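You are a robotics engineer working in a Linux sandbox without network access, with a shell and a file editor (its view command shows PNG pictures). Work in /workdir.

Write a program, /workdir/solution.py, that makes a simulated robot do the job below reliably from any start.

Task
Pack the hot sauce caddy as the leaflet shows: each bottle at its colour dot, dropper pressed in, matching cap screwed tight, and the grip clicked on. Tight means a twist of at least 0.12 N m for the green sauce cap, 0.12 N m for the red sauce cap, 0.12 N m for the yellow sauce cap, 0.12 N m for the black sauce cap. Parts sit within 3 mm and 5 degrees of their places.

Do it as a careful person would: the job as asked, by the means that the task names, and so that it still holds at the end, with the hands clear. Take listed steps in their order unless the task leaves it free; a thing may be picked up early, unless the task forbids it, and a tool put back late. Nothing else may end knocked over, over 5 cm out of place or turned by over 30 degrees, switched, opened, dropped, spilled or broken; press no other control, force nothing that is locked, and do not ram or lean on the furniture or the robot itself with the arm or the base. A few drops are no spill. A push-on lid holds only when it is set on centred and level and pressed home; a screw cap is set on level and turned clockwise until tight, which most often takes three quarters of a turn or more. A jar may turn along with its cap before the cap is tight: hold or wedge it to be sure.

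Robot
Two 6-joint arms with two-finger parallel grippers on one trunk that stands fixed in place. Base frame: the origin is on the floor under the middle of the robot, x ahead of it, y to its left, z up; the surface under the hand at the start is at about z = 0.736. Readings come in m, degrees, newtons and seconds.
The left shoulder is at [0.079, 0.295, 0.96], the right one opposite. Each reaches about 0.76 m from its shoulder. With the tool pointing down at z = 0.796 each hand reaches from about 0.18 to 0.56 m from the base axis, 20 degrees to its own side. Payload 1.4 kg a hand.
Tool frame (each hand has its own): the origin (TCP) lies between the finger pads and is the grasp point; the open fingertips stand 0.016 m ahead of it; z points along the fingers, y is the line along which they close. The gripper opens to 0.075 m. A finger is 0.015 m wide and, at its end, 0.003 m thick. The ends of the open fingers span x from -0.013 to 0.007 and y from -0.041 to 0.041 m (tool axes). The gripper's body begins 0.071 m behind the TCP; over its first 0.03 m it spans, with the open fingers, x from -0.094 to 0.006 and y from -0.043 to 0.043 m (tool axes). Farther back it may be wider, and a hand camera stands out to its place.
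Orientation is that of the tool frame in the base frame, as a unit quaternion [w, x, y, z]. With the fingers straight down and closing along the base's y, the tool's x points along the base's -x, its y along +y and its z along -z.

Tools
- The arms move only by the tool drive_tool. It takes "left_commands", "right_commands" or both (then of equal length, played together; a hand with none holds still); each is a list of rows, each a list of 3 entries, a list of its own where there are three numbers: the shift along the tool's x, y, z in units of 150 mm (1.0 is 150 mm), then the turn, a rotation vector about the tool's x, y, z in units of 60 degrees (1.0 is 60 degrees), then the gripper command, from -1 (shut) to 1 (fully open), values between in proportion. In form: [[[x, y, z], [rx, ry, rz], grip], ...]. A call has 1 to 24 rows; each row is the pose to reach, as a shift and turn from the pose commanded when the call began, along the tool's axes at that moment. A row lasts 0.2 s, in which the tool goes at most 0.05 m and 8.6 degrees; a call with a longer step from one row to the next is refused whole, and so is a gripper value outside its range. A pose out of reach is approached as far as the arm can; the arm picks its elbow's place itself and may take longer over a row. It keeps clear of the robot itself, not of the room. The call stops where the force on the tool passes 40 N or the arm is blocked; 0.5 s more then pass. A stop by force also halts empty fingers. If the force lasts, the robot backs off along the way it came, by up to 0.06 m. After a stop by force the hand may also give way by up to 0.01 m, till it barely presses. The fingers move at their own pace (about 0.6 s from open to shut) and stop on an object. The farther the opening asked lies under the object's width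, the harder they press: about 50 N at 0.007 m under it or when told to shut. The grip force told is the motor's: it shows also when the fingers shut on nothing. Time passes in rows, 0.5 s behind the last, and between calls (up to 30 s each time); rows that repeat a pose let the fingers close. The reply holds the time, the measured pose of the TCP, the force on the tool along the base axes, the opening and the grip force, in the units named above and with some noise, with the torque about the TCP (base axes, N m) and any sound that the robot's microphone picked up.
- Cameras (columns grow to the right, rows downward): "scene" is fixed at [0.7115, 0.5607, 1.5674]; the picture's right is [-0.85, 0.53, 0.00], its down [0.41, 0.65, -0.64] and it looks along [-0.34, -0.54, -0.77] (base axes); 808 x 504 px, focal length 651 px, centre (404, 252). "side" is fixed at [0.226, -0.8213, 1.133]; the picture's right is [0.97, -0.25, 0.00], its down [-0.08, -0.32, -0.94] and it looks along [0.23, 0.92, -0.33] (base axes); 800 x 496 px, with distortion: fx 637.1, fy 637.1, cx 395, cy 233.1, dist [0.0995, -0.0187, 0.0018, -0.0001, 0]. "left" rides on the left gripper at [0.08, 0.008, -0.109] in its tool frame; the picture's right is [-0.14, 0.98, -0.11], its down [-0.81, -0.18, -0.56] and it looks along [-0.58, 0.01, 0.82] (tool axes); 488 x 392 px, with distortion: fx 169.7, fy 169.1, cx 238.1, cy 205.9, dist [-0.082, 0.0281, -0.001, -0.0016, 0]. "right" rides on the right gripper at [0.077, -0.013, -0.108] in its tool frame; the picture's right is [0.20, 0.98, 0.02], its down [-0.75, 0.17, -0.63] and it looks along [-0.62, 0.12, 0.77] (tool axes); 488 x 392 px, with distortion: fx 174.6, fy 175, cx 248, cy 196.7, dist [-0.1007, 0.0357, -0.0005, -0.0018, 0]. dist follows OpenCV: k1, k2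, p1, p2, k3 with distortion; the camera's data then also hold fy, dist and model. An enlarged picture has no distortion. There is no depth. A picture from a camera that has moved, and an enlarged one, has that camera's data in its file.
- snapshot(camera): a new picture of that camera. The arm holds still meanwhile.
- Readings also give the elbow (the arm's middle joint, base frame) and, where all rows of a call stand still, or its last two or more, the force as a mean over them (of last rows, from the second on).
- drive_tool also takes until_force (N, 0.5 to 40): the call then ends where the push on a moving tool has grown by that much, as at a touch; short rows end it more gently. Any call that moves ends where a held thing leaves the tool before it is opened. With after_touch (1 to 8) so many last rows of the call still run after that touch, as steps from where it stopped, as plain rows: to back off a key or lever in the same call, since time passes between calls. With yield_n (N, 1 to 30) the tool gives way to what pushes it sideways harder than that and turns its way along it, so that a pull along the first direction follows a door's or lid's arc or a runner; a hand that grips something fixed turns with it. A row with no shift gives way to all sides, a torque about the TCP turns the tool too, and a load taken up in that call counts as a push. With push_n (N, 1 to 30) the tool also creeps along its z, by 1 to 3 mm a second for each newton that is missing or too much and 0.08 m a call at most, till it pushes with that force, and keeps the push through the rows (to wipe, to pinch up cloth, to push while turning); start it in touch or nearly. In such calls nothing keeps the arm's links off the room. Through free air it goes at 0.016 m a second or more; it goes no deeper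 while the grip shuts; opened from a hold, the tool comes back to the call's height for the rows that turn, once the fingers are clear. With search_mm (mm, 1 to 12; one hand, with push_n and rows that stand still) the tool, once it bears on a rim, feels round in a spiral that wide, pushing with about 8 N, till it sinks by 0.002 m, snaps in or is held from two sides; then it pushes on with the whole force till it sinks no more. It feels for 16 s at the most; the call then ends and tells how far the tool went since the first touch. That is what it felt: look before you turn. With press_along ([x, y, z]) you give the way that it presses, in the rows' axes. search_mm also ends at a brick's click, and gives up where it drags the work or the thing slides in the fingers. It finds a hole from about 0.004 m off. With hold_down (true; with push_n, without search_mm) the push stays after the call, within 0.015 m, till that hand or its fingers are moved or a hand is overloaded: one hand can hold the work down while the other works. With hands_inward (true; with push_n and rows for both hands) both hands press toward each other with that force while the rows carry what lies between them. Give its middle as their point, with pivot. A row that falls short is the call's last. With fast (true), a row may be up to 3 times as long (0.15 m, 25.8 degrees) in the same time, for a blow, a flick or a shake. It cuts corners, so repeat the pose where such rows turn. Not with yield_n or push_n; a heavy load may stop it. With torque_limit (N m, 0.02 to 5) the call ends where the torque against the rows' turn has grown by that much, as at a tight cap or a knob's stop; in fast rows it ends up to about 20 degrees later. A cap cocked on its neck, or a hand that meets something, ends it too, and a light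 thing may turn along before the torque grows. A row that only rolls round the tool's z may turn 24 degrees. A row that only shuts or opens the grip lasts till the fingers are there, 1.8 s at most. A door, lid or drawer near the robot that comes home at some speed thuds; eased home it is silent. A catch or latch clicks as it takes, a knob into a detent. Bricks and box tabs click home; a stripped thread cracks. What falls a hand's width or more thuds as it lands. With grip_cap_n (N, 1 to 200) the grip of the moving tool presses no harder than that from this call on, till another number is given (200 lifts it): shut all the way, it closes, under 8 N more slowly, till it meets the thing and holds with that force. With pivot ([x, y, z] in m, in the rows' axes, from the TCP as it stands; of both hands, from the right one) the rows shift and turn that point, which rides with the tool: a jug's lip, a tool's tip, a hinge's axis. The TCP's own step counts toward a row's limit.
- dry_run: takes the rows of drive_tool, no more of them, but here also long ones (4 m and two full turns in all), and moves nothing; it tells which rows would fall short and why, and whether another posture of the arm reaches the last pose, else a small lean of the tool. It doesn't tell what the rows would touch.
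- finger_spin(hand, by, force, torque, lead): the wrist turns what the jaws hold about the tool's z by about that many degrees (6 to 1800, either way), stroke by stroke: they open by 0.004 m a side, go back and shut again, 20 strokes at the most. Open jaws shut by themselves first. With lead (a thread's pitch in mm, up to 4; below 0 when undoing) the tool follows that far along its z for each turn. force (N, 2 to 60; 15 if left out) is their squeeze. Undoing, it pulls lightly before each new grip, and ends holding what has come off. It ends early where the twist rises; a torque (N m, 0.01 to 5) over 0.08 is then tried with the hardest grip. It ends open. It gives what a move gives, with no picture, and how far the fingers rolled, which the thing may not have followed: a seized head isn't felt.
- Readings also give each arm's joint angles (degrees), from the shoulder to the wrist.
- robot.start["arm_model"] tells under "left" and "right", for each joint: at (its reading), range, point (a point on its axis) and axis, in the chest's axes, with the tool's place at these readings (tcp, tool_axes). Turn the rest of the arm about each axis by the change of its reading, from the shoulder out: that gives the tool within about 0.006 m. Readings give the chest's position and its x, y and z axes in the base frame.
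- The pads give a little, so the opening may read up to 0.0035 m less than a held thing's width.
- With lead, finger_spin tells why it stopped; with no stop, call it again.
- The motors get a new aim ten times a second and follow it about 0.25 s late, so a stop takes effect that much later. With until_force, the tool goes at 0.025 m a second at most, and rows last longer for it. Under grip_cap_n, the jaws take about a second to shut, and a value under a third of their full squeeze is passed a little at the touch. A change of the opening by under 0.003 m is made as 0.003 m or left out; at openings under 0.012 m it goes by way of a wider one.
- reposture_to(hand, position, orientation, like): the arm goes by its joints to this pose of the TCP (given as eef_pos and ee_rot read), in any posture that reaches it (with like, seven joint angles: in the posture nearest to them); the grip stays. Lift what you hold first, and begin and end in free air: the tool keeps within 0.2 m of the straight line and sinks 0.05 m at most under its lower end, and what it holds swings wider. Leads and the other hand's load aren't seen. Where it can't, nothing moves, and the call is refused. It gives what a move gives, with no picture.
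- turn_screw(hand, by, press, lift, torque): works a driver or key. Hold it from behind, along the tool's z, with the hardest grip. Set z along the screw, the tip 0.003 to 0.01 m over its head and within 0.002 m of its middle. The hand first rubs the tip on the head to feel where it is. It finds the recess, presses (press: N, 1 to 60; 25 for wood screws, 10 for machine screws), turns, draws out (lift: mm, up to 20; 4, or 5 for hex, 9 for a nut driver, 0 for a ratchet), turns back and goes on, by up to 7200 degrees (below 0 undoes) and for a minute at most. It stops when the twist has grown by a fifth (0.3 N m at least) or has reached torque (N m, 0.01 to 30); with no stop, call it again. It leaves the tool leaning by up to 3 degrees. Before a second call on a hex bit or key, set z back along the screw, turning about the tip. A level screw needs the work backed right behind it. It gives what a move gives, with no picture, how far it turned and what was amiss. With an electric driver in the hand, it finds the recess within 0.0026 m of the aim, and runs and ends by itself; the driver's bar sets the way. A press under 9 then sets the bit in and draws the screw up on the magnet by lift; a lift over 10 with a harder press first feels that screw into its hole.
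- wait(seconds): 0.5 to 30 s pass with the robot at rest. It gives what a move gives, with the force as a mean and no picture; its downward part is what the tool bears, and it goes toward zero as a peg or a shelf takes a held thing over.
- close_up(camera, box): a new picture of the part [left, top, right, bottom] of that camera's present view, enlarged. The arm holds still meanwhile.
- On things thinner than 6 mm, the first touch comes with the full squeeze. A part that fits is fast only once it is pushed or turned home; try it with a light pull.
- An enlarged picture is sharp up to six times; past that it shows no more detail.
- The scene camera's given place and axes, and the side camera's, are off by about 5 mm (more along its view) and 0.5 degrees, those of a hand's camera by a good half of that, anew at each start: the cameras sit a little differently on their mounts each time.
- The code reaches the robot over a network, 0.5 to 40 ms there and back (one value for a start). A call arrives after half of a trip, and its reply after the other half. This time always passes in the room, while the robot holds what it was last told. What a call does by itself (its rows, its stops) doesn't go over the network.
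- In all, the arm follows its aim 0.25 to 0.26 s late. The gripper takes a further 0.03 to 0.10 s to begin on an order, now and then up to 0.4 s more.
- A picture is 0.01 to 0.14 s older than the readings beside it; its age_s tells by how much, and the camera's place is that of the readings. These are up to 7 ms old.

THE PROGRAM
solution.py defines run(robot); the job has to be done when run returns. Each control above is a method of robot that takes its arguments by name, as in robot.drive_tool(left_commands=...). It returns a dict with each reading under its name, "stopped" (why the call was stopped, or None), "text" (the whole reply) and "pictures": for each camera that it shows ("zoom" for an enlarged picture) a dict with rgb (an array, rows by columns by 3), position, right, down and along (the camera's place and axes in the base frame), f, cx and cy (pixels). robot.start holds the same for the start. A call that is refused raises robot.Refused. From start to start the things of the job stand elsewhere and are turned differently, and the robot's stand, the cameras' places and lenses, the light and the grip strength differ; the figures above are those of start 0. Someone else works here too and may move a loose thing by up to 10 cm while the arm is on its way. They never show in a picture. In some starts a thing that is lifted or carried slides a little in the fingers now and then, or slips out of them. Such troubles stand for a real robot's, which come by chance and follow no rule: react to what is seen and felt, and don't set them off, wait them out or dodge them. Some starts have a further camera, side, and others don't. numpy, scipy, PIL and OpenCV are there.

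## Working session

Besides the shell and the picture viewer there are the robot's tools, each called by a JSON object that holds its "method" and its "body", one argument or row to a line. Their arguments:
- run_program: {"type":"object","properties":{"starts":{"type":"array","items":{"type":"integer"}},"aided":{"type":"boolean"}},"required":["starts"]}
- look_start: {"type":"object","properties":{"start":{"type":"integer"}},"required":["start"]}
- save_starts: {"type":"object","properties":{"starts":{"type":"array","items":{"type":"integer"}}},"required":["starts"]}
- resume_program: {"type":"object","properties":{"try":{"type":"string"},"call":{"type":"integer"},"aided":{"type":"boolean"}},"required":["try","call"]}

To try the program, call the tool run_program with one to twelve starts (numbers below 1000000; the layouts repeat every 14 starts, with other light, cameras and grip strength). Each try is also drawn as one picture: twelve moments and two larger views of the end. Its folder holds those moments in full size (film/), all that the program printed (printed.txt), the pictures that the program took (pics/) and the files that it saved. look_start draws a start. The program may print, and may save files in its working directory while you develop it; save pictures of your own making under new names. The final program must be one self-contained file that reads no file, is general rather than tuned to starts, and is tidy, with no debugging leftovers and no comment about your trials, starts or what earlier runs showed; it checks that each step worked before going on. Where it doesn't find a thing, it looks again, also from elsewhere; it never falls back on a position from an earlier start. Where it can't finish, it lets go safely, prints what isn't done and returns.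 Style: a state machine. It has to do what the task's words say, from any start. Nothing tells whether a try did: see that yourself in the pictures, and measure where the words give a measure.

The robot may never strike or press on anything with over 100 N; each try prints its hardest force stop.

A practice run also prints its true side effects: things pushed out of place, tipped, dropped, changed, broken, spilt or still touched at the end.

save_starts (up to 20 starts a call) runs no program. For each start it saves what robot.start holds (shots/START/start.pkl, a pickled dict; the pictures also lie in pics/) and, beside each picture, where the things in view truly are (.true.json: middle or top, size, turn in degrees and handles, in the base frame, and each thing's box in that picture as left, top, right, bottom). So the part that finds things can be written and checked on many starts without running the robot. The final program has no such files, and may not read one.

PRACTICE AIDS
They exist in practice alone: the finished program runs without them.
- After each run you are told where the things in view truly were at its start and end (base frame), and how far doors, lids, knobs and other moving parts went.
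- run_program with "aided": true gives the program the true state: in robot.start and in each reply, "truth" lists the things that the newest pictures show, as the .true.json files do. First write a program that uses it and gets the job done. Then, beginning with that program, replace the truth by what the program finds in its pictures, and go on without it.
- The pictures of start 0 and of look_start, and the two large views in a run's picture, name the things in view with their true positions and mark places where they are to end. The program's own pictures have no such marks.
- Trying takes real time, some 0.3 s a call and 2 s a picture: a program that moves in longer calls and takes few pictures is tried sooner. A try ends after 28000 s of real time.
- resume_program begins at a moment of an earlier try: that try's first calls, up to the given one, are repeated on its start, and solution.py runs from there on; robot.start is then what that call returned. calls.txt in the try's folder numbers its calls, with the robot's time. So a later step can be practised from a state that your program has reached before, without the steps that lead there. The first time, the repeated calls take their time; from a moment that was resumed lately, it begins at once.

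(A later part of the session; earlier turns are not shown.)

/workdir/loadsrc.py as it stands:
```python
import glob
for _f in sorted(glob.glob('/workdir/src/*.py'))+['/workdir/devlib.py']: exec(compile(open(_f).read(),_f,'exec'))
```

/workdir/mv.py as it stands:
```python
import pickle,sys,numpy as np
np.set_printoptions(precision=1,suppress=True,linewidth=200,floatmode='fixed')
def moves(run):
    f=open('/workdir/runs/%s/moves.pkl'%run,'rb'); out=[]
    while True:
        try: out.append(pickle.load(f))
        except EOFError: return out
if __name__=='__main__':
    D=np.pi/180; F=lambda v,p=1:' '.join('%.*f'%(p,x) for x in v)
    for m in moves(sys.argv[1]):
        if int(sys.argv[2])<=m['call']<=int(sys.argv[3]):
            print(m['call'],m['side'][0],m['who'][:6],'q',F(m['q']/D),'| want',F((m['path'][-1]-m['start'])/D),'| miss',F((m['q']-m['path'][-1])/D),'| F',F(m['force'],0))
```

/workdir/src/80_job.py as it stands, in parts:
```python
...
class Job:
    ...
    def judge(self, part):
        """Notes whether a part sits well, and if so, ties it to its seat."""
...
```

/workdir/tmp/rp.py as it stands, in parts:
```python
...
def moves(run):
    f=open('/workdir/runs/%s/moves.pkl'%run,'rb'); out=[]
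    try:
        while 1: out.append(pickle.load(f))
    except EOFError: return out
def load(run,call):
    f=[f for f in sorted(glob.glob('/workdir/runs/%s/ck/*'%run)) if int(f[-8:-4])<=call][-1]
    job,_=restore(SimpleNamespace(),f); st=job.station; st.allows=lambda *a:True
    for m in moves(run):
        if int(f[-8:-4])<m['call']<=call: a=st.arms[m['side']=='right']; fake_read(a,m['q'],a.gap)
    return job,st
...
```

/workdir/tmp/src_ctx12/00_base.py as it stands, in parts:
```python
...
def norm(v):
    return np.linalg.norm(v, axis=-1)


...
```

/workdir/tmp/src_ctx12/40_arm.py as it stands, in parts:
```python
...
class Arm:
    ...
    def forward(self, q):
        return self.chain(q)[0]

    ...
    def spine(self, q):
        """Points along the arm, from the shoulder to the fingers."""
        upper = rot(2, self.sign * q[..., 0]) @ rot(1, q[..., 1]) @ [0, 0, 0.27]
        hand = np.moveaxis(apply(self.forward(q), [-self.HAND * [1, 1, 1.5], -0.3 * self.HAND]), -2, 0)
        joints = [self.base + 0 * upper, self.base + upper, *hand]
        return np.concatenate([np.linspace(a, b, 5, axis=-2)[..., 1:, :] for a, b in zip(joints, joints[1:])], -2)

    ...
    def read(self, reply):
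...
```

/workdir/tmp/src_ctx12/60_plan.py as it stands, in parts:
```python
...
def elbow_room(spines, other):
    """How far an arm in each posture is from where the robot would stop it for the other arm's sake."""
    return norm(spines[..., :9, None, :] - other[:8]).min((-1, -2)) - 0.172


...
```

```bash
cd /workdir && for d in runs/049*; do echo $d; cat $d/printed.txt | tail -5; tail -3 $d/log.txt | cut -c1-200; ls $d/pics | wc -l; done; sed -n 120,150p devlib.py; ls -la tmp/*.lock tmp/lock* 2>/dev/null; cat solution.py
```

```text
runs/049_start54
[4] regain right  [0.0 0.0 0.0 0.0 0.0 0.0]
[4] route right cost 0.46 [30.0 30.0] 1 [0 1]
[6]   fit other x2 1 #2 ri 1.00/1.0 d2.7
34
runs/049_start56
[4] regain right  [0.0 0.0 0.0 0.0 0.0 0.0]
[4] route right cost 0.45 [30.0 30.0] 1 [0 1]
[6]   fit other x2 4 #2 ri 1.00/1.0 d5.6
30
runs/049_start60
[4] regain right  [0.0 0.0 0.0 0.0 0.0 0.0]
[4] route right cost 0.22 [30.0 30.0] 1 [0 1]
[6]   fit other x2 2 #2 ri 1.00/1.0 d3.5
54
runs/049_start66
[0] STATE SURVEY t 0 cpu 0 mb 107
8
        for k in range(3):
            g=open('/tmp/slot%d'%k,'w')
            try: fcntl.flock(g,fcntl.LOCK_EX|fcntl.LOCK_NB); f=g; break
            except OSError: g.close()
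        else: import select; select.select([],[],[],2)
    try:
        first=not job.eyes; r=_survey(job)
        if first and str(getattr(DEV,'start','')) in open('/workdir/flip.txt').read().split():
            for c in job.station.caps:
                if tilt_of(c.pose)>1: c.frame.T=inv(c.frame.parent.world())@c.flips(c.pose)[1]; debug('FLIPPED',c)
        return r
    finally: _libc.malloc_trim(0); f and f.close()
Job.survey=_locked
def fake_read(arm,q,gap=.06):
    T=arm.forward(q); s=arm.side
    arm.read({s+'_joint angles':np.insert(q/DEG,2,0),s+'_ee_rot':np.roll(Rotation.from_matrix(T[:3,:3]).as_quat(),1),s+'_eef_pos':T[:3,3],'chest position':np.array([0,0,.96]),s+'_finger_gap':gap,s+'_ft_torque':[0,0,0],s+'_force':[0,0,0]})
def picture_of(run,call):
    import json
    d='/workdir/runs/'+run; calls=[l.split() for l in open(d+'/calls.txt')]; k=[int(c[0]) for c in calls if c[-1]=='close_up'].index(call)
    f=sorted(glob.glob(d+'/pics/*zoom*.png'),key=lambda f:int(f.split('/')[-1].split('_')[0]))[k]
    p=json.load(open(f[:-4]+'.json')); p['rgb']=cv2.imread(f)[...,::-1].copy(); return p
def upgrade(job):
    st=job.station
    if not hasattr(st,'trunk'):
        st.trunk=Body(trunk_shape(),Frame(st.estimator)); st.mishaps=[]
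    job.planner.without=None
    for p in st.parts: p.__dict__.setdefault('misses',0)
    for a in st.arms:
        if not hasattr(a,'calibration'):
            a.calibration=a.calibrated(); a.errors=np.r_[0,.45*DEG,.3*DEG,a.errors[3:6],1,np.zeros(12)]; a.ajar=0; a._errors=None
            a.slots=slice(a.slots.start,a.slots.start+19)
exec(open('/workdir/loadsrc.py').read())
def run(robot): dev_run(robot)
```

{"method": "run_program", "body": {
  "starts": [68,69,70,71,72,73,74,80],
  "aided": true
}}

```text
start 68: the program ran to its end; ended at 1988 s after 1839 calls; force stops 0; side effects: none; picture: runs/050_start68/film.png
truly, at the start (base frame, m): sauce caddy middle [0.424, -0.056, 0.756], turned -91.0 degrees; low divider middle [0.461, -0.317, 0.761], turned 73.0 degrees; tall divider middle [0.538, -0.343, 0.821], turned 75.0 degrees; green sauce bottle middle [0.658, 0.145, 0.748], turned 88.0 degrees; red sauce bottle middle [0.439, 0.137, 0.804], turned 7.0 degrees; yellow sauce bottle middle [0.438, 0.208, 0.804], turned 3.0 degrees; black sauce bottle middle [0.512, 0.195, 0.804], turned 24.0 degrees; caddy grip middle [0.401, -0.29, 0.751], turned 89.0 degrees; dropper insert middle [0.372, -0.358, 0.748], turned 99.0 degrees; green sauce cap middle [0.347, 0.205, 0.754], turned -158.0 degrees; dropper insert middle [0.495, -0.412, 0.748], turned -5.0 degrees; red sauce cap middle [0.436, 0.316, 0.744], turned 53.0 degrees; dropper insert middle [0.543, -0.248, 0.748], turned -24.0 degrees; yellow sauce cap middle [0.318, 0.071, 0.754], turned -148.0 degrees; dropper insert middle [0.331, -0.415, 0.739], turned -90.0 degrees; black sauce cap middle [0.351, 0.146, 0.754], turned 10.0 degrees
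truly, at the end (base frame, m): sauce caddy middle [0.39, -0.028, 0.756], turned 1.0 degrees; low divider middle [0.39, -0.028, 0.758], turned 91.0 degrees; tall divider middle [0.389, -0.028, 0.818], turned 1.0 degrees; green sauce bottle middle [0.362, -0.053, 0.801], turned -55.0 degrees; red sauce bottle middle [0.419, -0.054, 0.801], turned 89.0 degrees; yellow sauce bottle middle [0.361, -0.004, 0.801], turned -71.0 degrees; black sauce bottle middle [0.417, -0.002, 0.801], turned -75.0 degrees; caddy grip middle [0.389, -0.028, 0.9], turned 1.0 degrees; dropper insert middle [0.419, -0.054, 0.867], turned 88.0 degrees; green sauce cap middle [0.362, -0.053, 0.865], turned -148.0 degrees; dropper insert middle [0.417, -0.002, 0.867], turned 44.0 degrees; red sauce cap middle [0.419, -0.054, 0.865], turned 67.0 degrees; dropper insert middle [0.361, -0.004, 0.867], turned 5.0 degrees; yellow sauce cap middle [0.361, -0.004, 0.865], turned -35.0 degrees; dropper insert middle [0.362, -0.053, 0.867], turned -76.0 degrees; black sauce cap middle [0.417, -0.002, 0.865], turned 102.0 degrees
The caddy is packed.

start 69: the program ran to its end; ended at 1905 s after 2163 calls; force stops 0; side effects: none; picture: runs/050_start69/film.png
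truly, at the start (base frame, m): sauce caddy middle [0.535, 0.033, 0.769], turned 113.0 degrees; low divider middle [0.494, -0.229, 0.775], turned 70.0 degrees; tall divider middle [0.558, -0.252, 0.837], turned 70.0 degrees; green sauce bottle middle [0.595, 0.328, 0.82], turned 117.0 degrees; red sauce bottle middle [0.607, 0.263, 0.82], turned -64.0 degrees; yellow sauce bottle middle [0.478, 0.288, 0.82], turned -119.0 degrees; black sauce bottle middle [0.538, 0.194, 0.82], turned 159.0 degrees; caddy grip middle [0.433, -0.187, 0.764], turned 54.0 degrees; dropper insert middle [0.424, -0.287, 0.761], turned 137.0 degrees; green sauce cap middle [0.426, 0.259, 0.767], turned -170.0 degrees; dropper insert middle [0.308, -0.319, 0.751], turned 35.0 degrees; red sauce cap middle [0.42, 0.446, 0.757], turned 170.0 degrees; dropper insert middle [0.355, -0.164, 0.761], turned 178.0 degrees; yellow sauce cap middle [0.336, 0.172, 0.757], turned -128.0 degrees; dropper insert middle [0.573, -0.305, 0.761], turned 158.0 degrees; black sauce cap middle [0.331, 0.264, 0.756], turned -76.0 degrees
truly, at the end (base frame, m): sauce caddy middle [0.388, 0.014, 0.769], turned 0.0 degrees; low divider middle [0.388, 0.014, 0.772], turned 90.0 degrees; tall divider middle [0.387, 0.013, 0.835], turned 0.0 degrees; green sauce bottle middle [0.359, -0.011, 0.816], turned 149.0 degrees; red sauce bottle middle [0.417, -0.014, 0.816], turned -128.0 degrees; yellow sauce bottle middle [0.358, 0.04, 0.816], turned 174.0 degrees; black sauce bottle middle [0.417, 0.04, 0.816], turned 67.0 degrees; caddy grip middle [0.387, 0.013, 0.92], turned 0.0 degrees; dropper insert middle [0.358, 0.04, 0.886], turned 176.0 degrees; green sauce cap middle [0.359, -0.011, 0.883], turned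 -162.0 degrees; dropper insert middle [0.359, -0.011, 0.886], turned 24.0 degrees; red sauce cap middle [0.417, -0.014, 0.883], turned 169.0 degrees; dropper insert middle [0.417, -0.014, 0.886], turned -166.0 degrees; yellow sauce cap middle [0.358, 0.04, 0.883], turned -72.0 degrees; dropper insert middle [0.417, 0.04, 0.886], turned -157.0 degrees; black sauce cap middle [0.417, 0.04, 0.883], turned -13.0 degrees
The caddy is packed.

start 70: the program ran to its end; ended at 1732 s after 1973 calls; force stops 0; side effects: none; picture: runs/050_start70/film.png
truly, at the start (base frame, m): sauce caddy middle [0.558, 0.03, 0.762], turned -17.0 degrees; low divider middle [0.569, -0.2, 0.767], turned 104.0 degrees; tall divider middle [0.617, -0.18, 0.829], turned 103.0 degrees; green sauce bottle middle [0.445, 0.283, 0.811], turned 23.0 degrees; red sauce bottle middle [0.43, 0.204, 0.811], turned 142.0 degrees; yellow sauce bottle middle [0.557, 0.163, 0.811], turned -61.0 degrees; black sauce bottle middle [0.575, 0.261, 0.811], turned 97.0 degrees; caddy grip middle [0.489, -0.159, 0.756], turned -138.0 degrees; dropper insert middle [0.422, -0.325, 0.744], turned -19.0 degrees; green sauce cap middle [0.352, 0.278, 0.76], turned -94.0 degrees; dropper insert middle [0.383, -0.286, 0.744], turned -66.0 degrees; red sauce cap middle [0.381, 0.375, 0.75], turned -63.0 degrees; dropper insert middle [0.552, -0.295, 0.753], turned -171.0 degrees; yellow sauce cap middle [0.368, 0.182, 0.76], turned -41.0 degrees; dropper insert middle [0.599, -0.323, 0.744], turned 120.0 degrees; black sauce cap middle [0.338, 0.138, 0.76], turned -128.0 degrees
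truly, at the end (base frame, m): sauce caddy middle [0.388, 0.0, 0.762], turned 0.0 degrees; low divider middle [0.388, 0.0, 0.764], turned -90.0 degrees; tall divider middle [0.387, 0.0, 0.826], turned 180.0 degrees; green sauce bottle middle [0.36, -0.026, 0.808], turned -81.0 degrees; red sauce bottle middle [0.415, -0.025, 0.808], turned 80.0 degrees; yellow sauce bottle middle [0.358, 0.028, 0.808], turned -111.0 degrees; black sauce bottle middle [0.417, 0.026, 0.808], turned -4.0 degrees; caddy grip middle [0.387, 0.0, 0.909], turned 180.0 degrees; dropper insert middle [0.415, -0.025, 0.876], turned -18.0 degrees; green sauce cap middle [0.36, -0.026, 0.874], turned -103.0 degrees; dropper insert middle [0.36, -0.026, 0.876], turned -87.0 degrees; red sauce cap middle [0.415, -0.025, 0.874], turned -84.0 degrees; dropper insert middle [0.417, 0.026, 0.876], turned -138.0 degrees; yellow sauce cap middle [0.358, 0.028, 0.874], turned 3.0 degrees; dropper insert middle [0.358, 0.028, 0.876], turned 167.0 degrees; black sauce cap middle [0.417, 0.026, 0.874], turned -37.0 degrees
The caddy is packed.

start 71: the program ran to its end; ended at 1841 s after 1799 calls; force stops 0; side effects: none; picture: runs/050_start71/film.png
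truly, at the start (base frame, m): sauce caddy middle [0.594, -0.051, 0.766], turned -94.0 degrees; low divider middle [0.541, -0.249, 0.772], turned 77.0 degrees; tall divider middle [0.582, -0.276, 0.833], turned 76.0 degrees; green sauce bottle middle [0.49, 0.128, 0.815], turned 137.0 degrees; red sauce bottle middle [0.619, 0.187, 0.815], turned 132.0 degrees; yellow sauce bottle middle [0.468, 0.243, 0.815], turned -8.0 degrees; black sauce bottle middle [0.568, 0.28, 0.815], turned -179.0 degrees; caddy grip middle [0.475, -0.194, 0.761], turned 161.0 degrees; dropper insert middle [0.474, -0.31, 0.758], turned -35.0 degrees; green sauce cap middle [0.374, 0.137, 0.765], turned -177.0 degrees; dropper insert middle [0.608, -0.377, 0.75], turned -142.0 degrees; red sauce cap middle [0.37, 0.292, 0.765], turned -127.0 degrees; dropper insert middle [0.509, -0.399, 0.749], turned -166.0 degrees; yellow sauce cap middle [0.413, 0.105, 0.765], turned -81.0 degrees; dropper insert middle [0.38, -0.297, 0.758], turned 72.0 degrees; black sauce cap middle [0.433, 0.195, 0.765], turned 97.0 degrees
truly, at the end (base frame, m): sauce caddy middle [0.391, -0.029, 0.766], turned 0.0 degrees; low divider middle [0.391, -0.029, 0.769], turned 90.0 degrees; tall divider middle [0.39, -0.029, 0.83], turned 180.0 degrees; green sauce bottle middle [0.36, -0.055, 0.812], turned 48.0 degrees; red sauce bottle middle [0.42, -0.055, 0.812], turned 147.0 degrees; yellow sauce bottle middle [0.363, -0.003, 0.812], turned -76.0 degrees; black sauce bottle middle [0.42, -0.002, 0.812], turned 89.0 degrees; caddy grip middle [0.39, -0.029, 0.913], turned 180.0 degrees; dropper insert middle [0.363, -0.003, 0.88], turned 42.0 degrees; green sauce cap middle [0.36, -0.055, 0.877], turned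 -133.0 degrees; dropper insert middle [0.42, -0.002, 0.88], turned -65.0 degrees; red sauce cap middle [0.42, -0.055, 0.877], turned -126.0 degrees; dropper insert middle [0.36, -0.055, 0.88], turned -155.0 degrees; yellow sauce cap middle [0.363, -0.003, 0.877], turned -59.0 degrees; dropper insert middle [0.42, -0.055, 0.88], turned 21.0 degrees; black sauce cap middle [0.42, -0.002, 0.877], turned -127.0 degrees
The caddy is packed.

start 72: the program ran to its end; ended at 1891 s after 2036 calls; force stops 0; side effects: none; picture: runs/050_start72/film.png
truly, at the start (base frame, m): sauce caddy middle [0.496, -0.066, 0.773], turned 147.0 degrees; low divider middle [0.451, -0.268, 0.778], turned 75.0 degrees; tall divider middle [0.515, -0.285, 0.84], turned 75.0 degrees; green sauce bottle middle [0.438, 0.241, 0.823], turned -80.0 degrees; red sauce bottle middle [0.42, 0.134, 0.823], turned 87.0 degrees; yellow sauce bottle middle [0.518, 0.117, 0.823], turned -79.0 degrees; black sauce bottle middle [0.563, 0.201, 0.823], turned 11.0 degrees; caddy grip middle [0.397, -0.223, 0.768], turned -176.0 degrees; dropper insert middle [0.437, -0.398, 0.755], turned -42.0 degrees; green sauce cap middle [0.325, 0.191, 0.772], turned 156.0 degrees; dropper insert middle [0.37, -0.394, 0.755], turned 101.0 degrees; red sauce cap middle [0.366, 0.313, 0.772], turned 152.0 degrees; dropper insert middle [0.544, -0.273, 0.765], turned -88.0 degrees; yellow sauce cap middle [0.381, 0.169, 0.772], turned -10.0 degrees; dropper insert middle [0.334, -0.308, 0.765], turned 90.0 degrees; black sauce cap middle [0.353, 0.261, 0.772], turned 42.0 degrees
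truly, at the end (base frame, m): sauce caddy middle [0.389, -0.01, 0.773], turned -180.0 degrees; low divider middle [0.39, -0.01, 0.775], turned 90.0 degrees; tall divider middle [0.39, -0.011, 0.837], turned 0.0 degrees; green sauce bottle middle [0.418, 0.016, 0.819], turned -14.0 degrees; red sauce bottle middle [0.361, 0.015, 0.819], turned 46.0 degrees; yellow sauce bottle middle [0.419, -0.035, 0.819], turned -54.0 degrees; black sauce bottle middle [0.361, -0.036, 0.819], turned -103.0 degrees; caddy grip middle [0.39, -0.011, 0.92], turned -180.0 degrees; dropper insert middle [0.361, 0.015, 0.887], turned 78.0 degrees; green sauce cap middle [0.418, 0.016, 0.885], turned -91.0 degrees; dropper insert middle [0.418, 0.016, 0.887], turned -76.0 degrees; red sauce cap middle [0.361, 0.015, 0.885], turned 123.0 degrees; dropper insert middle [0.361, -0.036, 0.887], turned -76.0 degrees; yellow sauce cap middle [0.419, -0.035, 0.885], turned 3.0 degrees; dropper insert middle [0.419, -0.035, 0.887], turned 66.0 degrees; black sauce cap middle [0.361, -0.036, 0.885], turned 7.0 degrees
The caddy is packed.

start 73: the program ran to its end; ended at 2239 s after 2443 calls; force stops 0; side effects: none; picture: runs/050_start73/film.png
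truly, at the start (base frame, m): sauce caddy middle [0.524, 0.031, 0.76], turned -26.0 degrees; low divider middle [0.524, -0.172, 0.766], turned 81.0 degrees; tall divider middle [0.569, -0.164, 0.828], turned 83.0 degrees; green sauce bottle middle [0.513, 0.287, 0.81], turned 59.0 degrees; red sauce bottle middle [0.624, 0.279, 0.81], turned 135.0 degrees; yellow sauce bottle middle [0.584, 0.231, 0.81], turned 77.0 degrees; black sauce bottle middle [0.488, 0.204, 0.81], turned -177.0 degrees; caddy grip middle [0.452, -0.077, 0.755], turned 142.0 degrees; dropper insert middle [0.442, -0.253, 0.752], turned 44.0 degrees; green sauce cap middle [0.398, 0.306, 0.758], turned 20.0 degrees; dropper insert middle [0.364, -0.094, 0.742], turned 77.0 degrees; red sauce cap middle [0.483, 0.474, 0.748], turned 124.0 degrees; dropper insert middle [0.535, -0.289, 0.742], turned -43.0 degrees; yellow sauce cap middle [0.42, 0.226, 0.758], turned 83.0 degrees; dropper insert middle [0.633, -0.229, 0.742], turned 44.0 degrees; black sauce cap middle [0.413, 0.268, 0.758], turned -89.0 degrees
truly, at the end (base frame, m): sauce caddy middle [0.398, 0.051, 0.76], turned 0.0 degrees; low divider middle [0.398, 0.051, 0.763], turned 90.0 degrees; tall divider middle [0.398, 0.051, 0.825], turned 180.0 degrees; green sauce bottle middle [0.367, 0.025, 0.807], turned -99.0 degrees; red sauce bottle middle [0.427, 0.025, 0.807], turned 172.0 degrees; yellow sauce bottle middle [0.368, 0.077, 0.807], turned 0.0 degrees; black sauce bottle middle [0.428, 0.078, 0.807], turned -46.0 degrees; caddy grip middle [0.398, 0.051, 0.91], turned 180.0 degrees; dropper insert middle [0.427, 0.025, 0.876], turned 85.0 degrees; green sauce cap middle [0.367, 0.025, 0.874], turned -25.0 degrees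; dropper insert middle [0.367, 0.025, 0.876], turned 27.0 degrees; red sauce cap middle [0.427, 0.025, 0.874], turned 9.0 degrees; dropper insert middle [0.428, 0.078, 0.876], turned -49.0 degrees; yellow sauce cap middle [0.368, 0.077, 0.874], turned -19.0 degrees; black sauce cap middle [0.428, 0.078, 0.874], turned -140.0 degrees; bottle board middle [0.518, 0.29, 0.739], turned -95.0 degrees
The caddy is packed.

start 74: the program ran to its end; ended at 2061 s after 2004 calls; force stops 0; side effects: none; picture: runs/050_start74/film.png
truly, at the start (base frame, m): sauce caddy middle [0.509, -0.038, 0.769], turned -178.0 degrees; low divider middle [0.481, -0.27, 0.775], turned 89.0 degrees; tall divider middle [0.556, -0.272, 0.845], turned 89.0 degrees; green sauce bottle middle [0.463, 0.162, 0.823], turned 142.0 degrees; red sauce bottle middle [0.532, 0.239, 0.823], turned -12.0 degrees; yellow sauce bottle middle [0.553, 0.172, 0.823], turned 111.0 degrees; black sauce bottle middle [0.41, 0.23, 0.823], turned 75.0 degrees; caddy grip middle [0.417, -0.257, 0.763], turned 114.0 degrees; dropper insert middle [0.522, -0.279, 0.759], turned 6.0 degrees; green sauce cap middle [0.351, 0.104, 0.765], turned -83.0 degrees; dropper insert middle [0.323, -0.268, 0.759], turned 117.0 degrees; red sauce cap middle [0.298, 0.329, 0.755], turned 18.0 degrees; dropper insert middle [0.379, -0.339, 0.759], turned 161.0 degrees; yellow sauce cap middle [0.295, 0.093, 0.755], turned 39.0 degrees; dropper insert middle [0.431, -0.161, 0.759], turned 145.0 degrees; black sauce cap middle [0.339, 0.18, 0.765], turned 150.0 degrees
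truly, at the end (base frame, m): sauce caddy middle [0.39, -0.046, 0.769], turned -179.0 degrees; low divider middle [0.39, -0.046, 0.772], turned 91.0 degrees; tall divider middle [0.39, -0.046, 0.841], turned -179.0 degrees; green sauce bottle middle [0.421, -0.017, 0.821], turned 56.0 degrees; red sauce bottle middle [0.357, -0.016, 0.821], turned -80.0 degrees; yellow sauce bottle middle [0.424, -0.076, 0.821], turned 118.0 degrees; black sauce bottle middle [0.358, -0.075, 0.821], turned -11.0 degrees; caddy grip middle [0.39, -0.046, 0.936], turned -180.0 degrees; dropper insert middle [0.358, -0.075, 0.898], turned 13.0 degrees; green sauce cap middle [0.421, -0.017, 0.895], turned -22.0 degrees; dropper insert middle [0.357, -0.016, 0.898], turned 163.0 degrees; red sauce cap middle [0.357, -0.016, 0.895], turned -36.0 degrees; dropper insert middle [0.424, -0.076, 0.898], turned 138.0 degrees; yellow sauce cap middle [0.424, -0.076, 0.895], turned 55.0 degrees; dropper insert middle [0.421, -0.017, 0.898], turned 160.0 degrees; black sauce cap middle [0.358, -0.075, 0.896], turned -150.0 degrees
BOTTLES: the right arm was stopped: out of reach
GRIP: the grip isn't where it was
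The caddy is packed.

start 80: the program ran to its end; ended at 2290 s after 2159 calls; force stops 0; side effects: none; picture: runs/050_start80/film.png
truly, at the start (base frame, m): sauce caddy middle [0.512, 0.14, 0.774], turned 168.0 degrees; low divider middle [0.564, -0.069, 0.78], turned 110.0 degrees; tall divider middle [0.63, -0.045, 0.844], turned 110.0 degrees; green sauce bottle middle [0.568, 0.345, 0.826], turned 142.0 degrees; red sauce bottle middle [0.567, 0.424, 0.826], turned 114.0 degrees; yellow sauce bottle middle [0.456, 0.439, 0.826], turned -75.0 degrees; black sauce bottle middle [0.472, 0.321, 0.826], turned -104.0 degrees; caddy grip middle [0.481, -0.112, 0.769], turned -57.0 degrees; dropper insert middle [0.435, -0.059, 0.766], turned -170.0 degrees; green sauce cap middle [0.341, 0.333, 0.772], turned 126.0 degrees; dropper insert middle [0.532, -0.082, 0.765], turned 69.0 degrees; red sauce cap middle [0.36, 0.553, 0.762], turned 36.0 degrees; dropper insert middle [0.387, -0.023, 0.765], turned -25.0 degrees; yellow sauce cap middle [0.362, 0.297, 0.772], turned 19.0 degrees; dropper insert middle [0.67, -0.069, 0.765], turned 113.0 degrees; black sauce cap middle [0.393, 0.407, 0.772], turned 157.0 degrees
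truly, at the end (base frame, m): sauce caddy middle [0.387, 0.092, 0.774], turned -180.0 degrees; low divider middle [0.387, 0.092, 0.777], turned 90.0 degrees; tall divider middle [0.387, 0.092, 0.841], turned -180.0 degrees; green sauce bottle middle [0.417, 0.12, 0.822], turned 26.0 degrees; red sauce bottle middle [0.356, 0.12, 0.822], turned 44.0 degrees; yellow sauce bottle middle [0.417, 0.065, 0.822], turned -172.0 degrees; black sauce bottle middle [0.356, 0.066, 0.822], turned 157.0 degrees; caddy grip middle [0.387, 0.092, 0.929], turned 0.0 degrees; dropper insert middle [0.356, 0.066, 0.894], turned 11.0 degrees; green sauce cap middle [0.417, 0.12, 0.892], turned 90.0 degrees; dropper insert middle [0.417, 0.065, 0.895], turned 42.0 degrees; red sauce cap middle [0.356, 0.12, 0.892], turned 154.0 degrees; dropper insert middle [0.417, 0.12, 0.894], turned -18.0 degrees; yellow sauce cap middle [0.417, 0.065, 0.892], turned -152.0 degrees; dropper insert middle [0.356, 0.12, 0.894], turned 114.0 degrees; black sauce cap middle [0.356, 0.066, 0.892], turned -75.0 degrees
The caddy is packed.
```

```bash
cd /workdir; grep -h "inserted.*dropper\|judge dropper" runs/050_start73/log.txt | cut -c1-170; grep -n "TROUBLE\|STOPPED\|TEXT" runs/050_start74/log.txt | grep -v "heard" | cut -c1-260 | head; for r in runs/050*; do echo $r $(grep -c "judge.*False" $r/log.txt) $(grep "STATE" $r/log.txt | tail -1); done; grep -h "pinch gap" runs/050*/log.txt | awk '{d=$4-$6; if (d<-2.6||d>1.2) print}' | head
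```

```text
[588] inserted [ 0.3 -0.4  1.4] t[-0.0 -0.1] dropper [369.5  27.4 878.6] yaw -45.0 tilt 0.1 | true [370.0  27.0 877.0] yaw 27.0 tilt 0 || green bottle [369.3  27.7 808.1]
[588] judge dropper False [ 0.3 -0.4  1.4] t[-0.0 -0.1]
[622] judge dropper True [ 0.4 -0.3  0.2] t[-0.0 -0.3]
[671] inserted [ 0.5  0.6 -1.1] t[-0.1  0.0] dropper [427.4  26.8 876.1] yaw 30.0 tilt 0.2 | true [428.0  26.0 876.0] yaw 85.0 tilt 0 || red bottle [427.0  26.1 808.1] ya
[671] judge dropper True [ 0.5  0.6 -1.1] t[-0.1  0.0]
[721] inserted [0.3 0.2 1.5] t[0.1 0.1] dropper [427.1  82.0 878.6] yaw -15.0 tilt 0.2 | true [428.0  81.0 877.0] yaw -51.0 tilt 0 || black bottle [427.0  81.7 808.0] yaw
[721] judge dropper False [0.3 0.2 1.5] t[0.1 0.1]
[748] judge dropper True [0.3 0.1 0.3] t[ 0.0 -0.1]
[815] inserted [-0.1  0.1  1.4] t[-0.2  0.0] dropper [368.3  80.7 878.4] yaw 14.9 tilt 0.2 | true [369.0  80.0 877.0] yaw 72.0 tilt 0 || yellow bottle [368.5  80.7 807.9]
[815] judge dropper False [-0.1  0.1  1.4] t[-0.2  0.0]
[850] judge dropper True [ 0.1 -0.0  0.3] t[-0.2 -0.3]
139:[239] TEXT right hand out of reach, approached as far as the arm can: row 3 (row 3: the arm would meet the other arm; short by 0.006 m and 0.0 degrees)
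140:[239] TROUBLE BOTTLES the right arm was stopped: out of reach
445:[829] TEXT every row is in reach
446:[830] TEXT every row is in reach
447:[831] TEXT every row is in reach
448:[832] TEXT every row is in reach
449:[833] TEXT every row is in reach
599:[1190] TEXT left hand would fall short: row 7 (row 7: the arm would meet the other arm; short by 0.016 m and 9.0 degrees; another posture of the arm reaches the last pose)
600:[1190] TEXT right hand would fall short: row 5, 6, 7 (row 5: the arm would meet the other arm; short by 0.004 m and 1.0 degrees; another posture of the arm reaches the last pose)
601:[1191] TEXT left hand would fall short: row 7 (row 7: the arm would meet the other arm; short by 0.016 m and 9.0 degrees; another posture of the arm reaches the last pose)
runs/050_start68 8 [1811] STATE GRIP t 1979 cpu 165 mb 475
runs/050_start69 4 [2126] STATE GRIP t 1895 cpu 176 mb 522
runs/050_start70 4 [1936] STATE GRIP t 1723 cpu 130 mb 544
runs/050_start71 5 [1770] STATE BOTTLES t 1830 cpu 122 mb 470
runs/050_start72 5 [1999] STATE GRIP t 1882 cpu 150 mb 531
runs/050_start73 8 [2405] STATE GRIP t 2229 cpu 207 mb 495
runs/050_start74 2 [1973] STATE GRIP t 2052 cpu 192 mb 472
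runs/050_start80 5 [2131] STATE GRIP t 2282 cpu 241 mb 479
[914] pinch gap 28.5 of 27.0 [-0.0  0.0  0.2] elbow 74
[1509] pinch gap 28.5 of 27.1 [-0.0  0.8  0.4] elbow 116
[893] pinch gap 28.7 of 26.9 [ 0.1  0.6 -0.0] elbow 72
```

View /workdir/runs/050_start73/film.png

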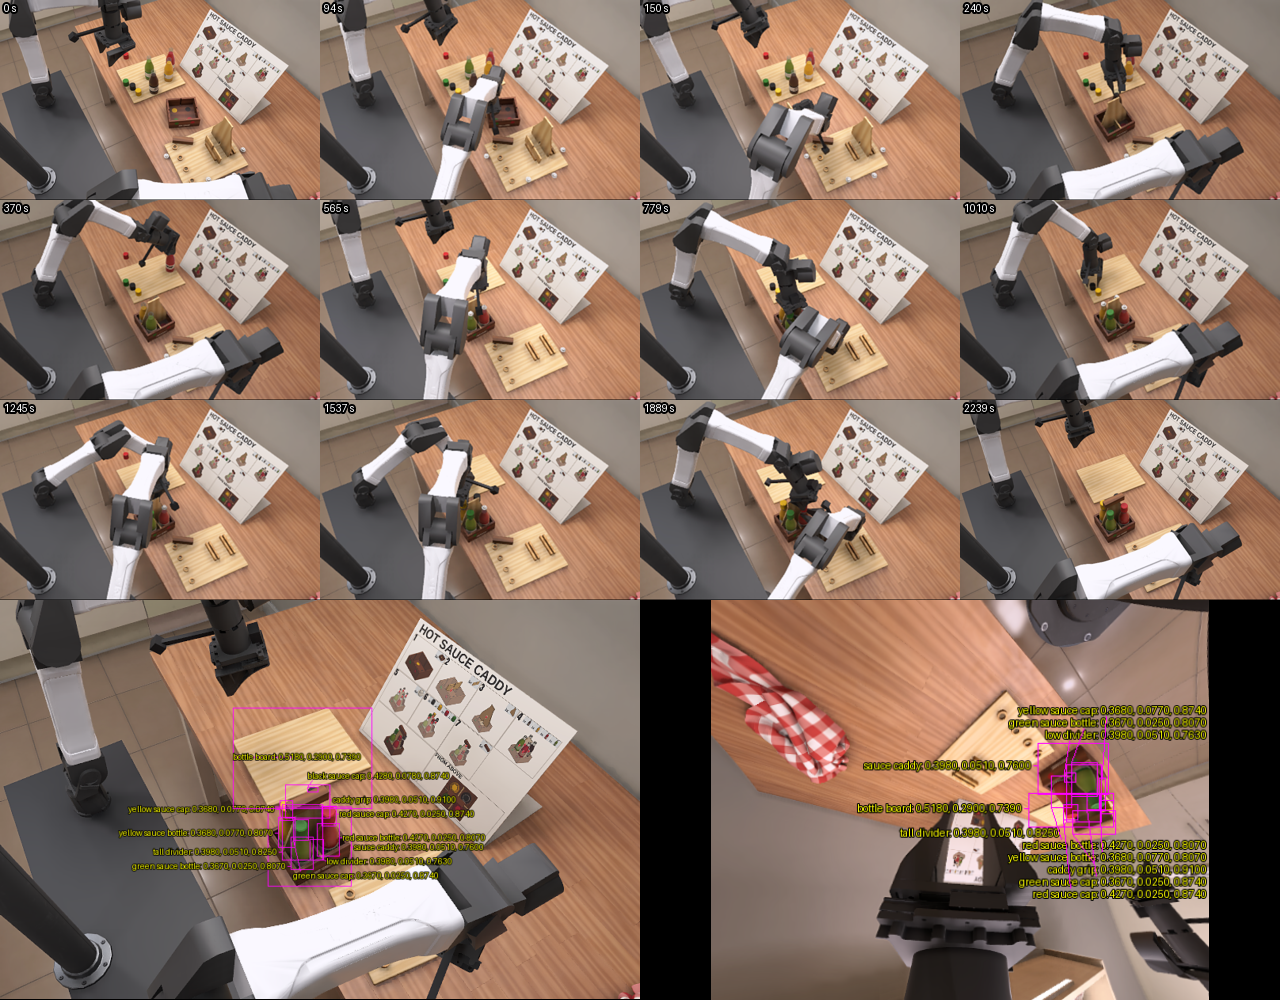

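```bash
cd /workdir && ./L 050_start74 225 262 170; python mv.py 050_start74 228 241; grep -n "TROUBLE GRIP" runs/050_start74/log.txt
```

```text
[233] inserted [-0.6 0.1 -0.3] t[0.0 -0.1] y0.2 tall divider [389.3 -45.6 841.8] yaw 0.6 tilt 0.1 | true [390.0 -46.0 841.0] yaw -179.0 tilt 0 || caddy [390.0 -45.6 769.7
[233] judge tall divider True [-0.6 0.1 -0.3] t[0.0 -0.1] y0.2
[233] STATE DIVIDERS t 221 cpu 83 mb 472
[233] fetch black bottle direct 1.5 plan 1.5 right [3.4 5.8 141.2] slant 45 goal [357.6 -75.2 7.5] [0.0 -0.0 1.0]
[239] TEXT right hand out of reach, approached as far as the arm can: row 3 (row 3: the arm would meet the other arm; short by 0.006 m and 0.0 degrees)
[239] TROUBLE BOTTLES the right arm was stopped: out of reach
[239] STATE RECOVER t 229 cpu 84 mb 472
[241] regain left [-0.0 0.0 0.0 -0.0 0.0 0.1]
[247] regain right [-0.1 -0.1 0.0 -0.0 -0.0 -0.1]
[253] STATE SURVEY t 252 cpu 85 mb 472
234 r travel q 58.5 55.0 42.1 35.2 93.7 -0.7 | want 21.8 29.9 -34.2 -29.4 19.6 56.3 | miss 0.0 -0.3 1.1 -0.1 -0.1 -0.1 | F -3 -5 -1
238 r glide q 58.0 54.8 45.7 31.6 93.9 -0.9 | want -0.4 -0.4 4.3 -4.5 0.3 -0.2 | miss -0.1 0.1 -0.7 0.9 -0.1 -0.0 | F 2 4 1
878:[1863] TROUBLE GRIP the grip isn't where it was
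```

```bash
cd /workdir && n=$(grep "TROUBLE GRIP" runs/050_start74/log.txt | sed 's/\].*//;s/\[//'); ./L 050_start74 $((n-40)) $((n+130)) 150 -f | cut -c1-150 | head -50; cat runs/050_start74/calls.txt | sed -n 230,240p
```

```text
[1829] pinch gap 28.8 of 29.8 [0.2 0.7 -0.9] elbow 60
[1830] stroke [-0.0 0.0 -6.2] t[-0.0 -0.0] twist 0.16 idle 0.03 gap 28.8 [2.8 1.8 6.7] true [421.0 -16.0 896.0] yaw -6.0 tilt 0 true [422.0 -16.0 821.
[1834] stroke [-0.0 0.0 -6.2] t[-0.0 -0.0] twist 0.48 idle 0.03 gap 28.8 [3.7 1.4 8.2] true [421.0 -17.0 895.0] yaw -22.0 tilt 0 true [421.0 -17.0 821
[1850] fit caddy x2 1 #614 ri 0.94/0.5 d1.6 #615 sc 0.94/0.5 d0.7
[1853] fit green cap x2 6 #616 le 0.95/1.0 d1.1 #617 ri 0.92/0.4 d1.3 #618 sc 0.92/0.4 d1.3
[1854] fit green bottle x2 2 #619 le 0.90/0.5 d0.4
[1854] judge green bottle True [-0.8 -0.9 -0.4] t[-0.2 0.0]
[1854] STATE BOTTLES t 1957 cpu 185 mb 472
[1854] fetch grip direct 1.6 plan 1.6 right [-1.2 0.0 21.8] slant 10 goal [389.2 -46.7 183.3] [-0.0 0.0 1.0]
[1859] fit grip x2 0 #620 ri !0.10/1.0 d0.0 #621 sc !0.10/0.9 d0.0
[1861] fit grip x2 0 #622 ri !0.07/1.0 d0.0 #623 sc !0.12/0.9 d0.0
[1863] TROUBLE GRIP the grip isn't where it was
[1863] STATE RECOVER t 1970 cpu 186 mb 472
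[1865] regain left [0.0 0.0 -0.0 0.0 -0.1 0.0]
[1871] regain right [-0.1 -0.1 -0.0 -0.0 -0.1 -0.1]
[1876] STATE SURVEY t 1990 cpu 186 mb 472
[1881] fit caddy x2 4 #624 le 0.90/0.3 d2.5 #625 ri 0.92/0.3 d0.9 #626 sc 0.94/0.5 d0.0
[1883] fit grip x2 0 #627 ri !0.14/1.0 d0.0 #628 sc !0.08/1.0 d0.0
[1885] fit grip x2 0 #629 ri !0.15/1.0 d0.0 #630 sc !0.11/1.0 d0.0
[1887] fit grip x2 0 #631 ri !0.14/1.0 d0.0 #632 sc !0.09/1.0 d0.0
[1917] candidate grip 0.25 [414.0 -329.5 750.8]
[1919] fit grip x2 1 #633 ri 0.98/1.0 d1.5 #634 sc 0.99/0.9 d1.2
[1921] mouth grip tilt 1
[1921] mouth grip tilt 89
[1921] mouth grip tilt 179 0.94 0.95
[1921] mouth grip tilt 91 0.92
[1921] found grip [414.7 -328.5 763.3] yaw -68.8 tilt 0.8 | true [415.0 -330.0 763.0] yaw 111.0 tilt 0
[1921] STATE CADDY t 1999 cpu 190 mb 472
[1921] fetch grip direct 2.1 plan 2.1 right [-1.2 0.0 21.8] slant 10 goal [389.2 -46.8 183.3] [-0.0 0.0 1.0]
[1927] fit grip x2 12 #635 le 0.93/0.3 d1.2 #636 ri 1.00/1.0 d2.7 #637 sc 0.94/0.8 d1.5
[1931] pinch gap 22.9 of 23.1 [-0.9 -0.3 0.5] elbow 113
[1931] grasp grip [414.4 -329.5 764.4] yaw -68.7 tilt 0.4 | true [415.0 -330.0 763.0] yaw 112.0 tilt 0 gap 22.9 of 23.1
[1935] fit grip x2 2 #638 le 0.92/0.3 d0.7 #639 ri 0.97/0.8 d1.0 #640 sc 0.84/0.4 d0.7
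[1935] held grip [413.8 -330.0 787.6] yaw -68.9 tilt 0.3 | true [414.0 -330.0 786.0] yaw 111.0 tilt 0 [-0.4 0.1 -0.2] [-0.9 -0.0 0.2]
[1939] fit tall divider x2 7 #641 le 0.88/0.4 d0.5 #642 ri 0.89/0.4 d0.3 #643 sc 0.89/0.4 d0.3
[1942] fit grip x2 9 #644 le 0.93/0.8 d1.0 #645 ri 0.94/0.8 d0.5 #646 sc 0.97/0.8 d1.0
[1952] fit tall divider x2 2 #647 le 0.88/0.3 d0.1 #648 ri 0.90/0.3 d0.6 #649 sc 0.89/0.3 d0.1
[1955] fit grip x2 3 #650 le 0.92/0.8 d0.6 #651 ri 0.95/0.8 d0.2 #652 sc 0.97/0.8 d0.5
[1955] line_up [-0.4 0.3 14.2] t[0.6 0.3] y0.0 grip [389.1 -46.0 951.9] yaw -0.0 tilt 0.7 | true [389.0 -46.0 950.0] yaw -180.0 tilt 1 || tall divider
[1959] peck 0 [-0.3 -0.5 6.3] t[1.3 1.1] y-0.2 of 12.3 [-2.3 -2.2 -1.0]
[1960] press 3 [-0.3 -0.5 6.3] t[1.3 1.1] y-0.2 [-0.0 0.1 0.5] []
[1961] press 6 [-1.0 -1.0 2.4] t[1.8 1.5] y-0.2 [0.4 0.1 0.6] []
[1962] press 9 [-0.5 -0.3 -0.4] t[1.8 1.4] y-0.2 [0.8 1.2 7.0] []
[1963] TEXT heard: snap
[1963] press 12 [1.0 1.2 -1.2] t[1.5 1.0] y-0.2 [-0.1 0.5 10.6] ['snap']
[1963] down [1.0 1.2 -1.2] t[1.5 1.0] y-0.2 [-0.1 0.5 10.6]
[1970] fit tall divider x2 1 #653 le 0.86/0.2 d0.1 #654 ri 0.92/0.3 d0.3
[1973] fit grip x2 4 #655 le 0.94/1.0 d0.2 #656 ri 0.97/1.0 d0.3 #657 sc 0.99/1.0 d0.1
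[1973] inserted [0.0 0.2 0.0] t[-0.0 0.3] y-0.2 grip [389.5 -46.6 937.7] yaw -0.1 tilt 0.4 | true [390.0 -46.0 936.0] yaw -180.0 tilt 0 || tall divide
[1973] judge grip True [0.0 0.2 0.0] t[-0.0 0.3] y-0.2
230 221.2 s close_up
231 221.3 s close_up
232 221.4 s close_up
233 221.4 s close_up
234 226.2 s drive_tool
235 226.2 s close_up
236 226.2 s close_up
237 226.2 s close_up
238 227.9 s drive_tool
239 229.1 s drive_tool
240 230.6 s wait
```

```bash
cd /workdir && ./L 050_start74 254 330 150 | grep "fetch\|grasp\|judge"; cat > tmp/q.py <<'E'
__name__='y'; exec(open('/workdir/tmp/rp.py').read())
job,st=load('050_start74',238); l,r=st.arms
print(l.q/DEG,r.q/DEG,elbow_room(r.spine(r.q),l.spine(l.q)),elbow_room(l.spine(l.q),r.spine(r.q)))
print(norm(l.spine(l.q)[:,None]-r.spine(r.q)).round(2)*100)
# least room over all moves in recent runs
import glob
for d in sorted(glob.glob('/workdir/runs/050*')+glob.glob('/workdir/runs/046*')):
    q={}; out=[]
    for m in moves(d.split('/')[-1]):
        q[m['side']]=m['q']
        if len(q)==2:
            a=st.arms[m['side']=='right']; y=a.sign*a.forward(m['q'])[1,3]
            if y>.13: out.append((norm(l.spine(q['left'])[:,None]-r.spine(q['right'])).min(),y,m['call'],m['side']))
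    if out: print(d[-11:],'%.3f y %.2f %d %s'%min(out),'max y %.2f'%max(o[1] for o in out))
E
python tmp/q.py
```

```text
[289] fetch black bottle direct 1.8 plan 1.8 left [2.8 -0.8 142.5] slant 20 goal [357.7 -75.2 7.6] [0.0 -0.0 1.0]
[299] grasp black bottle [409.7 229.3 823.7] yaw 174.6 tilt 0.2 | true [410.0 230.0 823.0] yaw 75.0 tilt 0 gap 23.6 of 23.9
[  0.8  -6.5 102.9  65.4  91.6 -12.9] [58.0 54.8 45.7 31.6 93.9 -0.9] 0.053882844412572045 0.031654510038948425
[[56.0 51.0 47.0 44.0 40.0 37.0 35.0 34.0 33.0 33.0 34.0 35.0]
 [56.0 52.0 47.0 43.0 39.0 36.0 34.0 33.0 33.0 34.0 35.0 38.0]
 [58.0 53.0 48.0 44.0 40.0 37.0 34.0 33.0 34.0 36.0 38.0 41.0]
 [60.0 55.0 50.0 45.0 42.0 38.0 36.0 35.0 37.0 39.0 42.0 45.0]
 [60.0 54.0 49.0 44.0 39.0 35.0 32.0 30.0 32.0 34.0 37.0 40.0]
 [61.0 55.0 49.0 43.0 38.0 33.0 29.0 26.0 28.0 30.0 33.0 36.0]
 [62.0 56.0 50.0 44.0 38.0 32.0 28.0 24.0 25.0 27.0 30.0 33.0]
 [64.0 58.0 51.0 45.0 39.0 33.0 28.0 23.0 23.0 25.0 28.0 31.0]
 [63.0 57.0 50.0 44.0 38.0 32.0 26.0 20.0 20.0 21.0 24.0 27.0]
 [62.0 56.0 50.0 44.0 37.0 31.0 25.0 19.0 18.0 18.0 20.0 22.0]
 [61.0 55.0 50.0 44.0 38.0 31.0 25.0 19.0 17.0 16.0 16.0 18.0]
 [61.0 56.0 50.0 45.0 39.0 33.0 27.0 21.0 17.0 15.0 14.0 14.0]]
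046_start38 0.123 y 0.14 1751 right max y 0.16
046_start42 0.218 y 0.14 803 right max y 0.14
046_start43 0.261 y 0.19 411 right max y 0.19
046_start52 0.117 y 0.14 1535 right max y 0.14
046_start53 0.198 y 0.21 641 left max y 0.21
050_start68 0.226 y 0.13 262 right max y 0.14
050_start70 0.244 y 0.14 844 right max y 0.14
050_start71 0.219 y 0.15 978 right max y 0.19
050_start74 0.127 y 0.23 251 right max y 0.24
050_start80 0.122 y 0.14 1418 right max y 0.15
```

```bash
cd /workdir && grep -h "judge.*bottle False" runs/050*/log.txt runs/046*/log.txt runs/044*/log.txt | sed 's/\[ */[/g;s/  */ /g' | awk '{print $6,$7,$8,$9,$10}' | tr '\n' ';'; echo; grep -h "screwing" runs/050*/log.txt runs/046*/log.txt runs/044*/log.txt | wc -l; grep -h "stroke \[" runs/0[45]*/log.txt | sed 's/.*twist \([-0-9.]*\).*/\1/' | sort -rn | head -30 | tr '\n' ' '; grep -h "heard" runs/0[45]*/log.txt | sed 's/.*heard//' | sort | uniq -c
```

```text
[44.1 217.8 24.4] t[29.4 49.1];[73.3 263.1 2.4] t[0.1 -0.3];[-4.3 -4.2 -0.2] t[0.1 0.0];[0.5 -2.3 -0.5] t[-0.1 0.1];[-1.6 1.9 -0.8] t[0.2 0.0];[-0.7 2.1 -0.0] t[0.1 -0.1];[3.9 -2.4 -0.7] t[0.0 0.2];[4.9 -3.3 -0.6] t[0.0 0.0];[-3.2 3.4 -0.8] t[0.2 -0.1];[-2.6 -0.3 -0.6] t[0.1 -0.0];[1.4 2.2 -1.0] t[0.1 0.0];[-1.4 2.6 -0.2] t[0.1 0.2];[-2.7 -3.4 -0.5] t[-0.1 0.1];[-2.0 0.8 -0.2] t[-0.0 -0.0];[-5.3 -1.6 0.2] t[-0.2 0.1];[-1.2 2.3 -0.5] t[-0.0 -0.1];[-2.5 -0.3 -0.7] t[-0.0 -0.4];[2.4 1.0 -0.4] t[-0.1 -0.1];[-4.9 -0.0 -0.3] t[-0.3 -0.1];[-0.5 2.4 -0.4] t[-0.2 -0.0];[-2.5 -1.4 -0.1] t[-0.1 -0.1];[-2.0 0.8 -0.2] t[-0.2 -0.2];[-3.3 -1.1 0.0] t[0.2 0.1];[-2.2 2.0 0.0] t[-0.3 0.1];[-2.3 -2.4 -0.0] t[0.4 0.0];[-1.9 -2.6 0.1] t[0.1 -0.0];[-2.6 -0.8 0.4] t[0.1 0.1];[-3.7 1.1 0.0] t[-0.0 0.2];[-2.3 1.4 0.0] t[-0.2 -0.0];[-3.0 -2.8 0.5] t[0.3 -0.1];[-1.6 1.3 0.5] t[0.2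 0.2];[1.4 2.6 0.4] t[0.0 0.1];[-1.4 -2.9 -0.5] t[-0.0 -0.1];[0.7 -2.5 -0.4] t[-0.2 0.1];[-2.9 2.4 -0.6] t[0.1 -0.0];[-2.2 1.3 -0.5] t[0.1 0.2];[1.7 1.7 0.1] t[-0.0 -0.1];[0.4 -2.3 -0.2] t[-0.1 0.1];[-2.1 1.0 -0.0] t[0.2 0.0];[-2.5 1.4 -0.9] t[0.2 0.1];[-2.6 -0.7 -0.9] t[-0.0 -0.0];[-0.2 2.8 -0.6] t[0.0 0.0];[0.5 -2.4 -0.5] t[0.1 -0.0];[1.6 -1.4 -0.5] t[0.1 0.0];[0.7 2.1 -0.1] t[0.0 0.0];[-2.2 0.5 0.1] t[0.0 -0.1];[1.3 -2.0 0.1] t[-0.2 -0.1];[-1.8 1.7 0.3] t[0.1 0.1];[-1.7 2.4 0.0] t[-0.1 -0.1];[3.6 -2.0 -0.0] t[0.3 -0.3];[1.9 -2.0 -0.1] t[0.2 -0.3];[3.4 -2.0 -0.1] t[-0.1 -0.2];[2.5 -1.6 0.1] t[0.1 -0.3];[-2.5 1.5 -0.5] t[-0.0 -0.2];[1.7 1.1 -0.2] t[0.1 0.2];[3.5 3.1 -0.1] t[0.2 0.1];[3.5 2.7 -0.0] t[0.2 0.0];[4.1 2.4 -0.0] t[0.2 -0.0];[-1.8 -3.9 -0.8] t[-0.1 0.2];[-3.0 1.5 -0.7] t[0.1 -0.1];[-0.5 -2.9 -0.2] t[0.1 0.1];[2.7 -1.5 -0.5] t[0.2 0.0];[2.6 -1.5 -0.5] t[0.0 0.3];[-1.6 -2.4 -0.4] t[-0.1 0.2];[-2.5 -1.5 -0.3] t[-0.1 0.3];[3.7 0.4 -0.1] t[-0.6 0.2];[-3.6 1.7 -0.0] t[0.1 -0.0];[-2.0 -0.4 0.0] t[0.1 -0.1];[-2.0 2.1 -0.2] t[-0.2 0.3];[1.6 -2.4 -0.3] t[-0.1 -0.0];[-2.2 1.1 -0.3] t[-0.1 -0.1];[-3.9 2.6 -0.2] t[-0.1 -0.1];[2.2 -1.5 -0.4] t[-0.1 -0.2];[2.2 -0.5 -0.8] t[-0.1 -0.0];
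84
0.71 0.69 0.67 0.67 0.66 0.66 0.60 0.59 0.58 0.58 0.56 0.56 0.55 0.55 0.55 0.54 0.54 0.53 0.52 0.52 0.51 0.50 0.49 0.49 0.49 0.49 0.48 0.48 0.48 0.48     182 : snap
      1 : thud
      1 : thud, thud, thud
```

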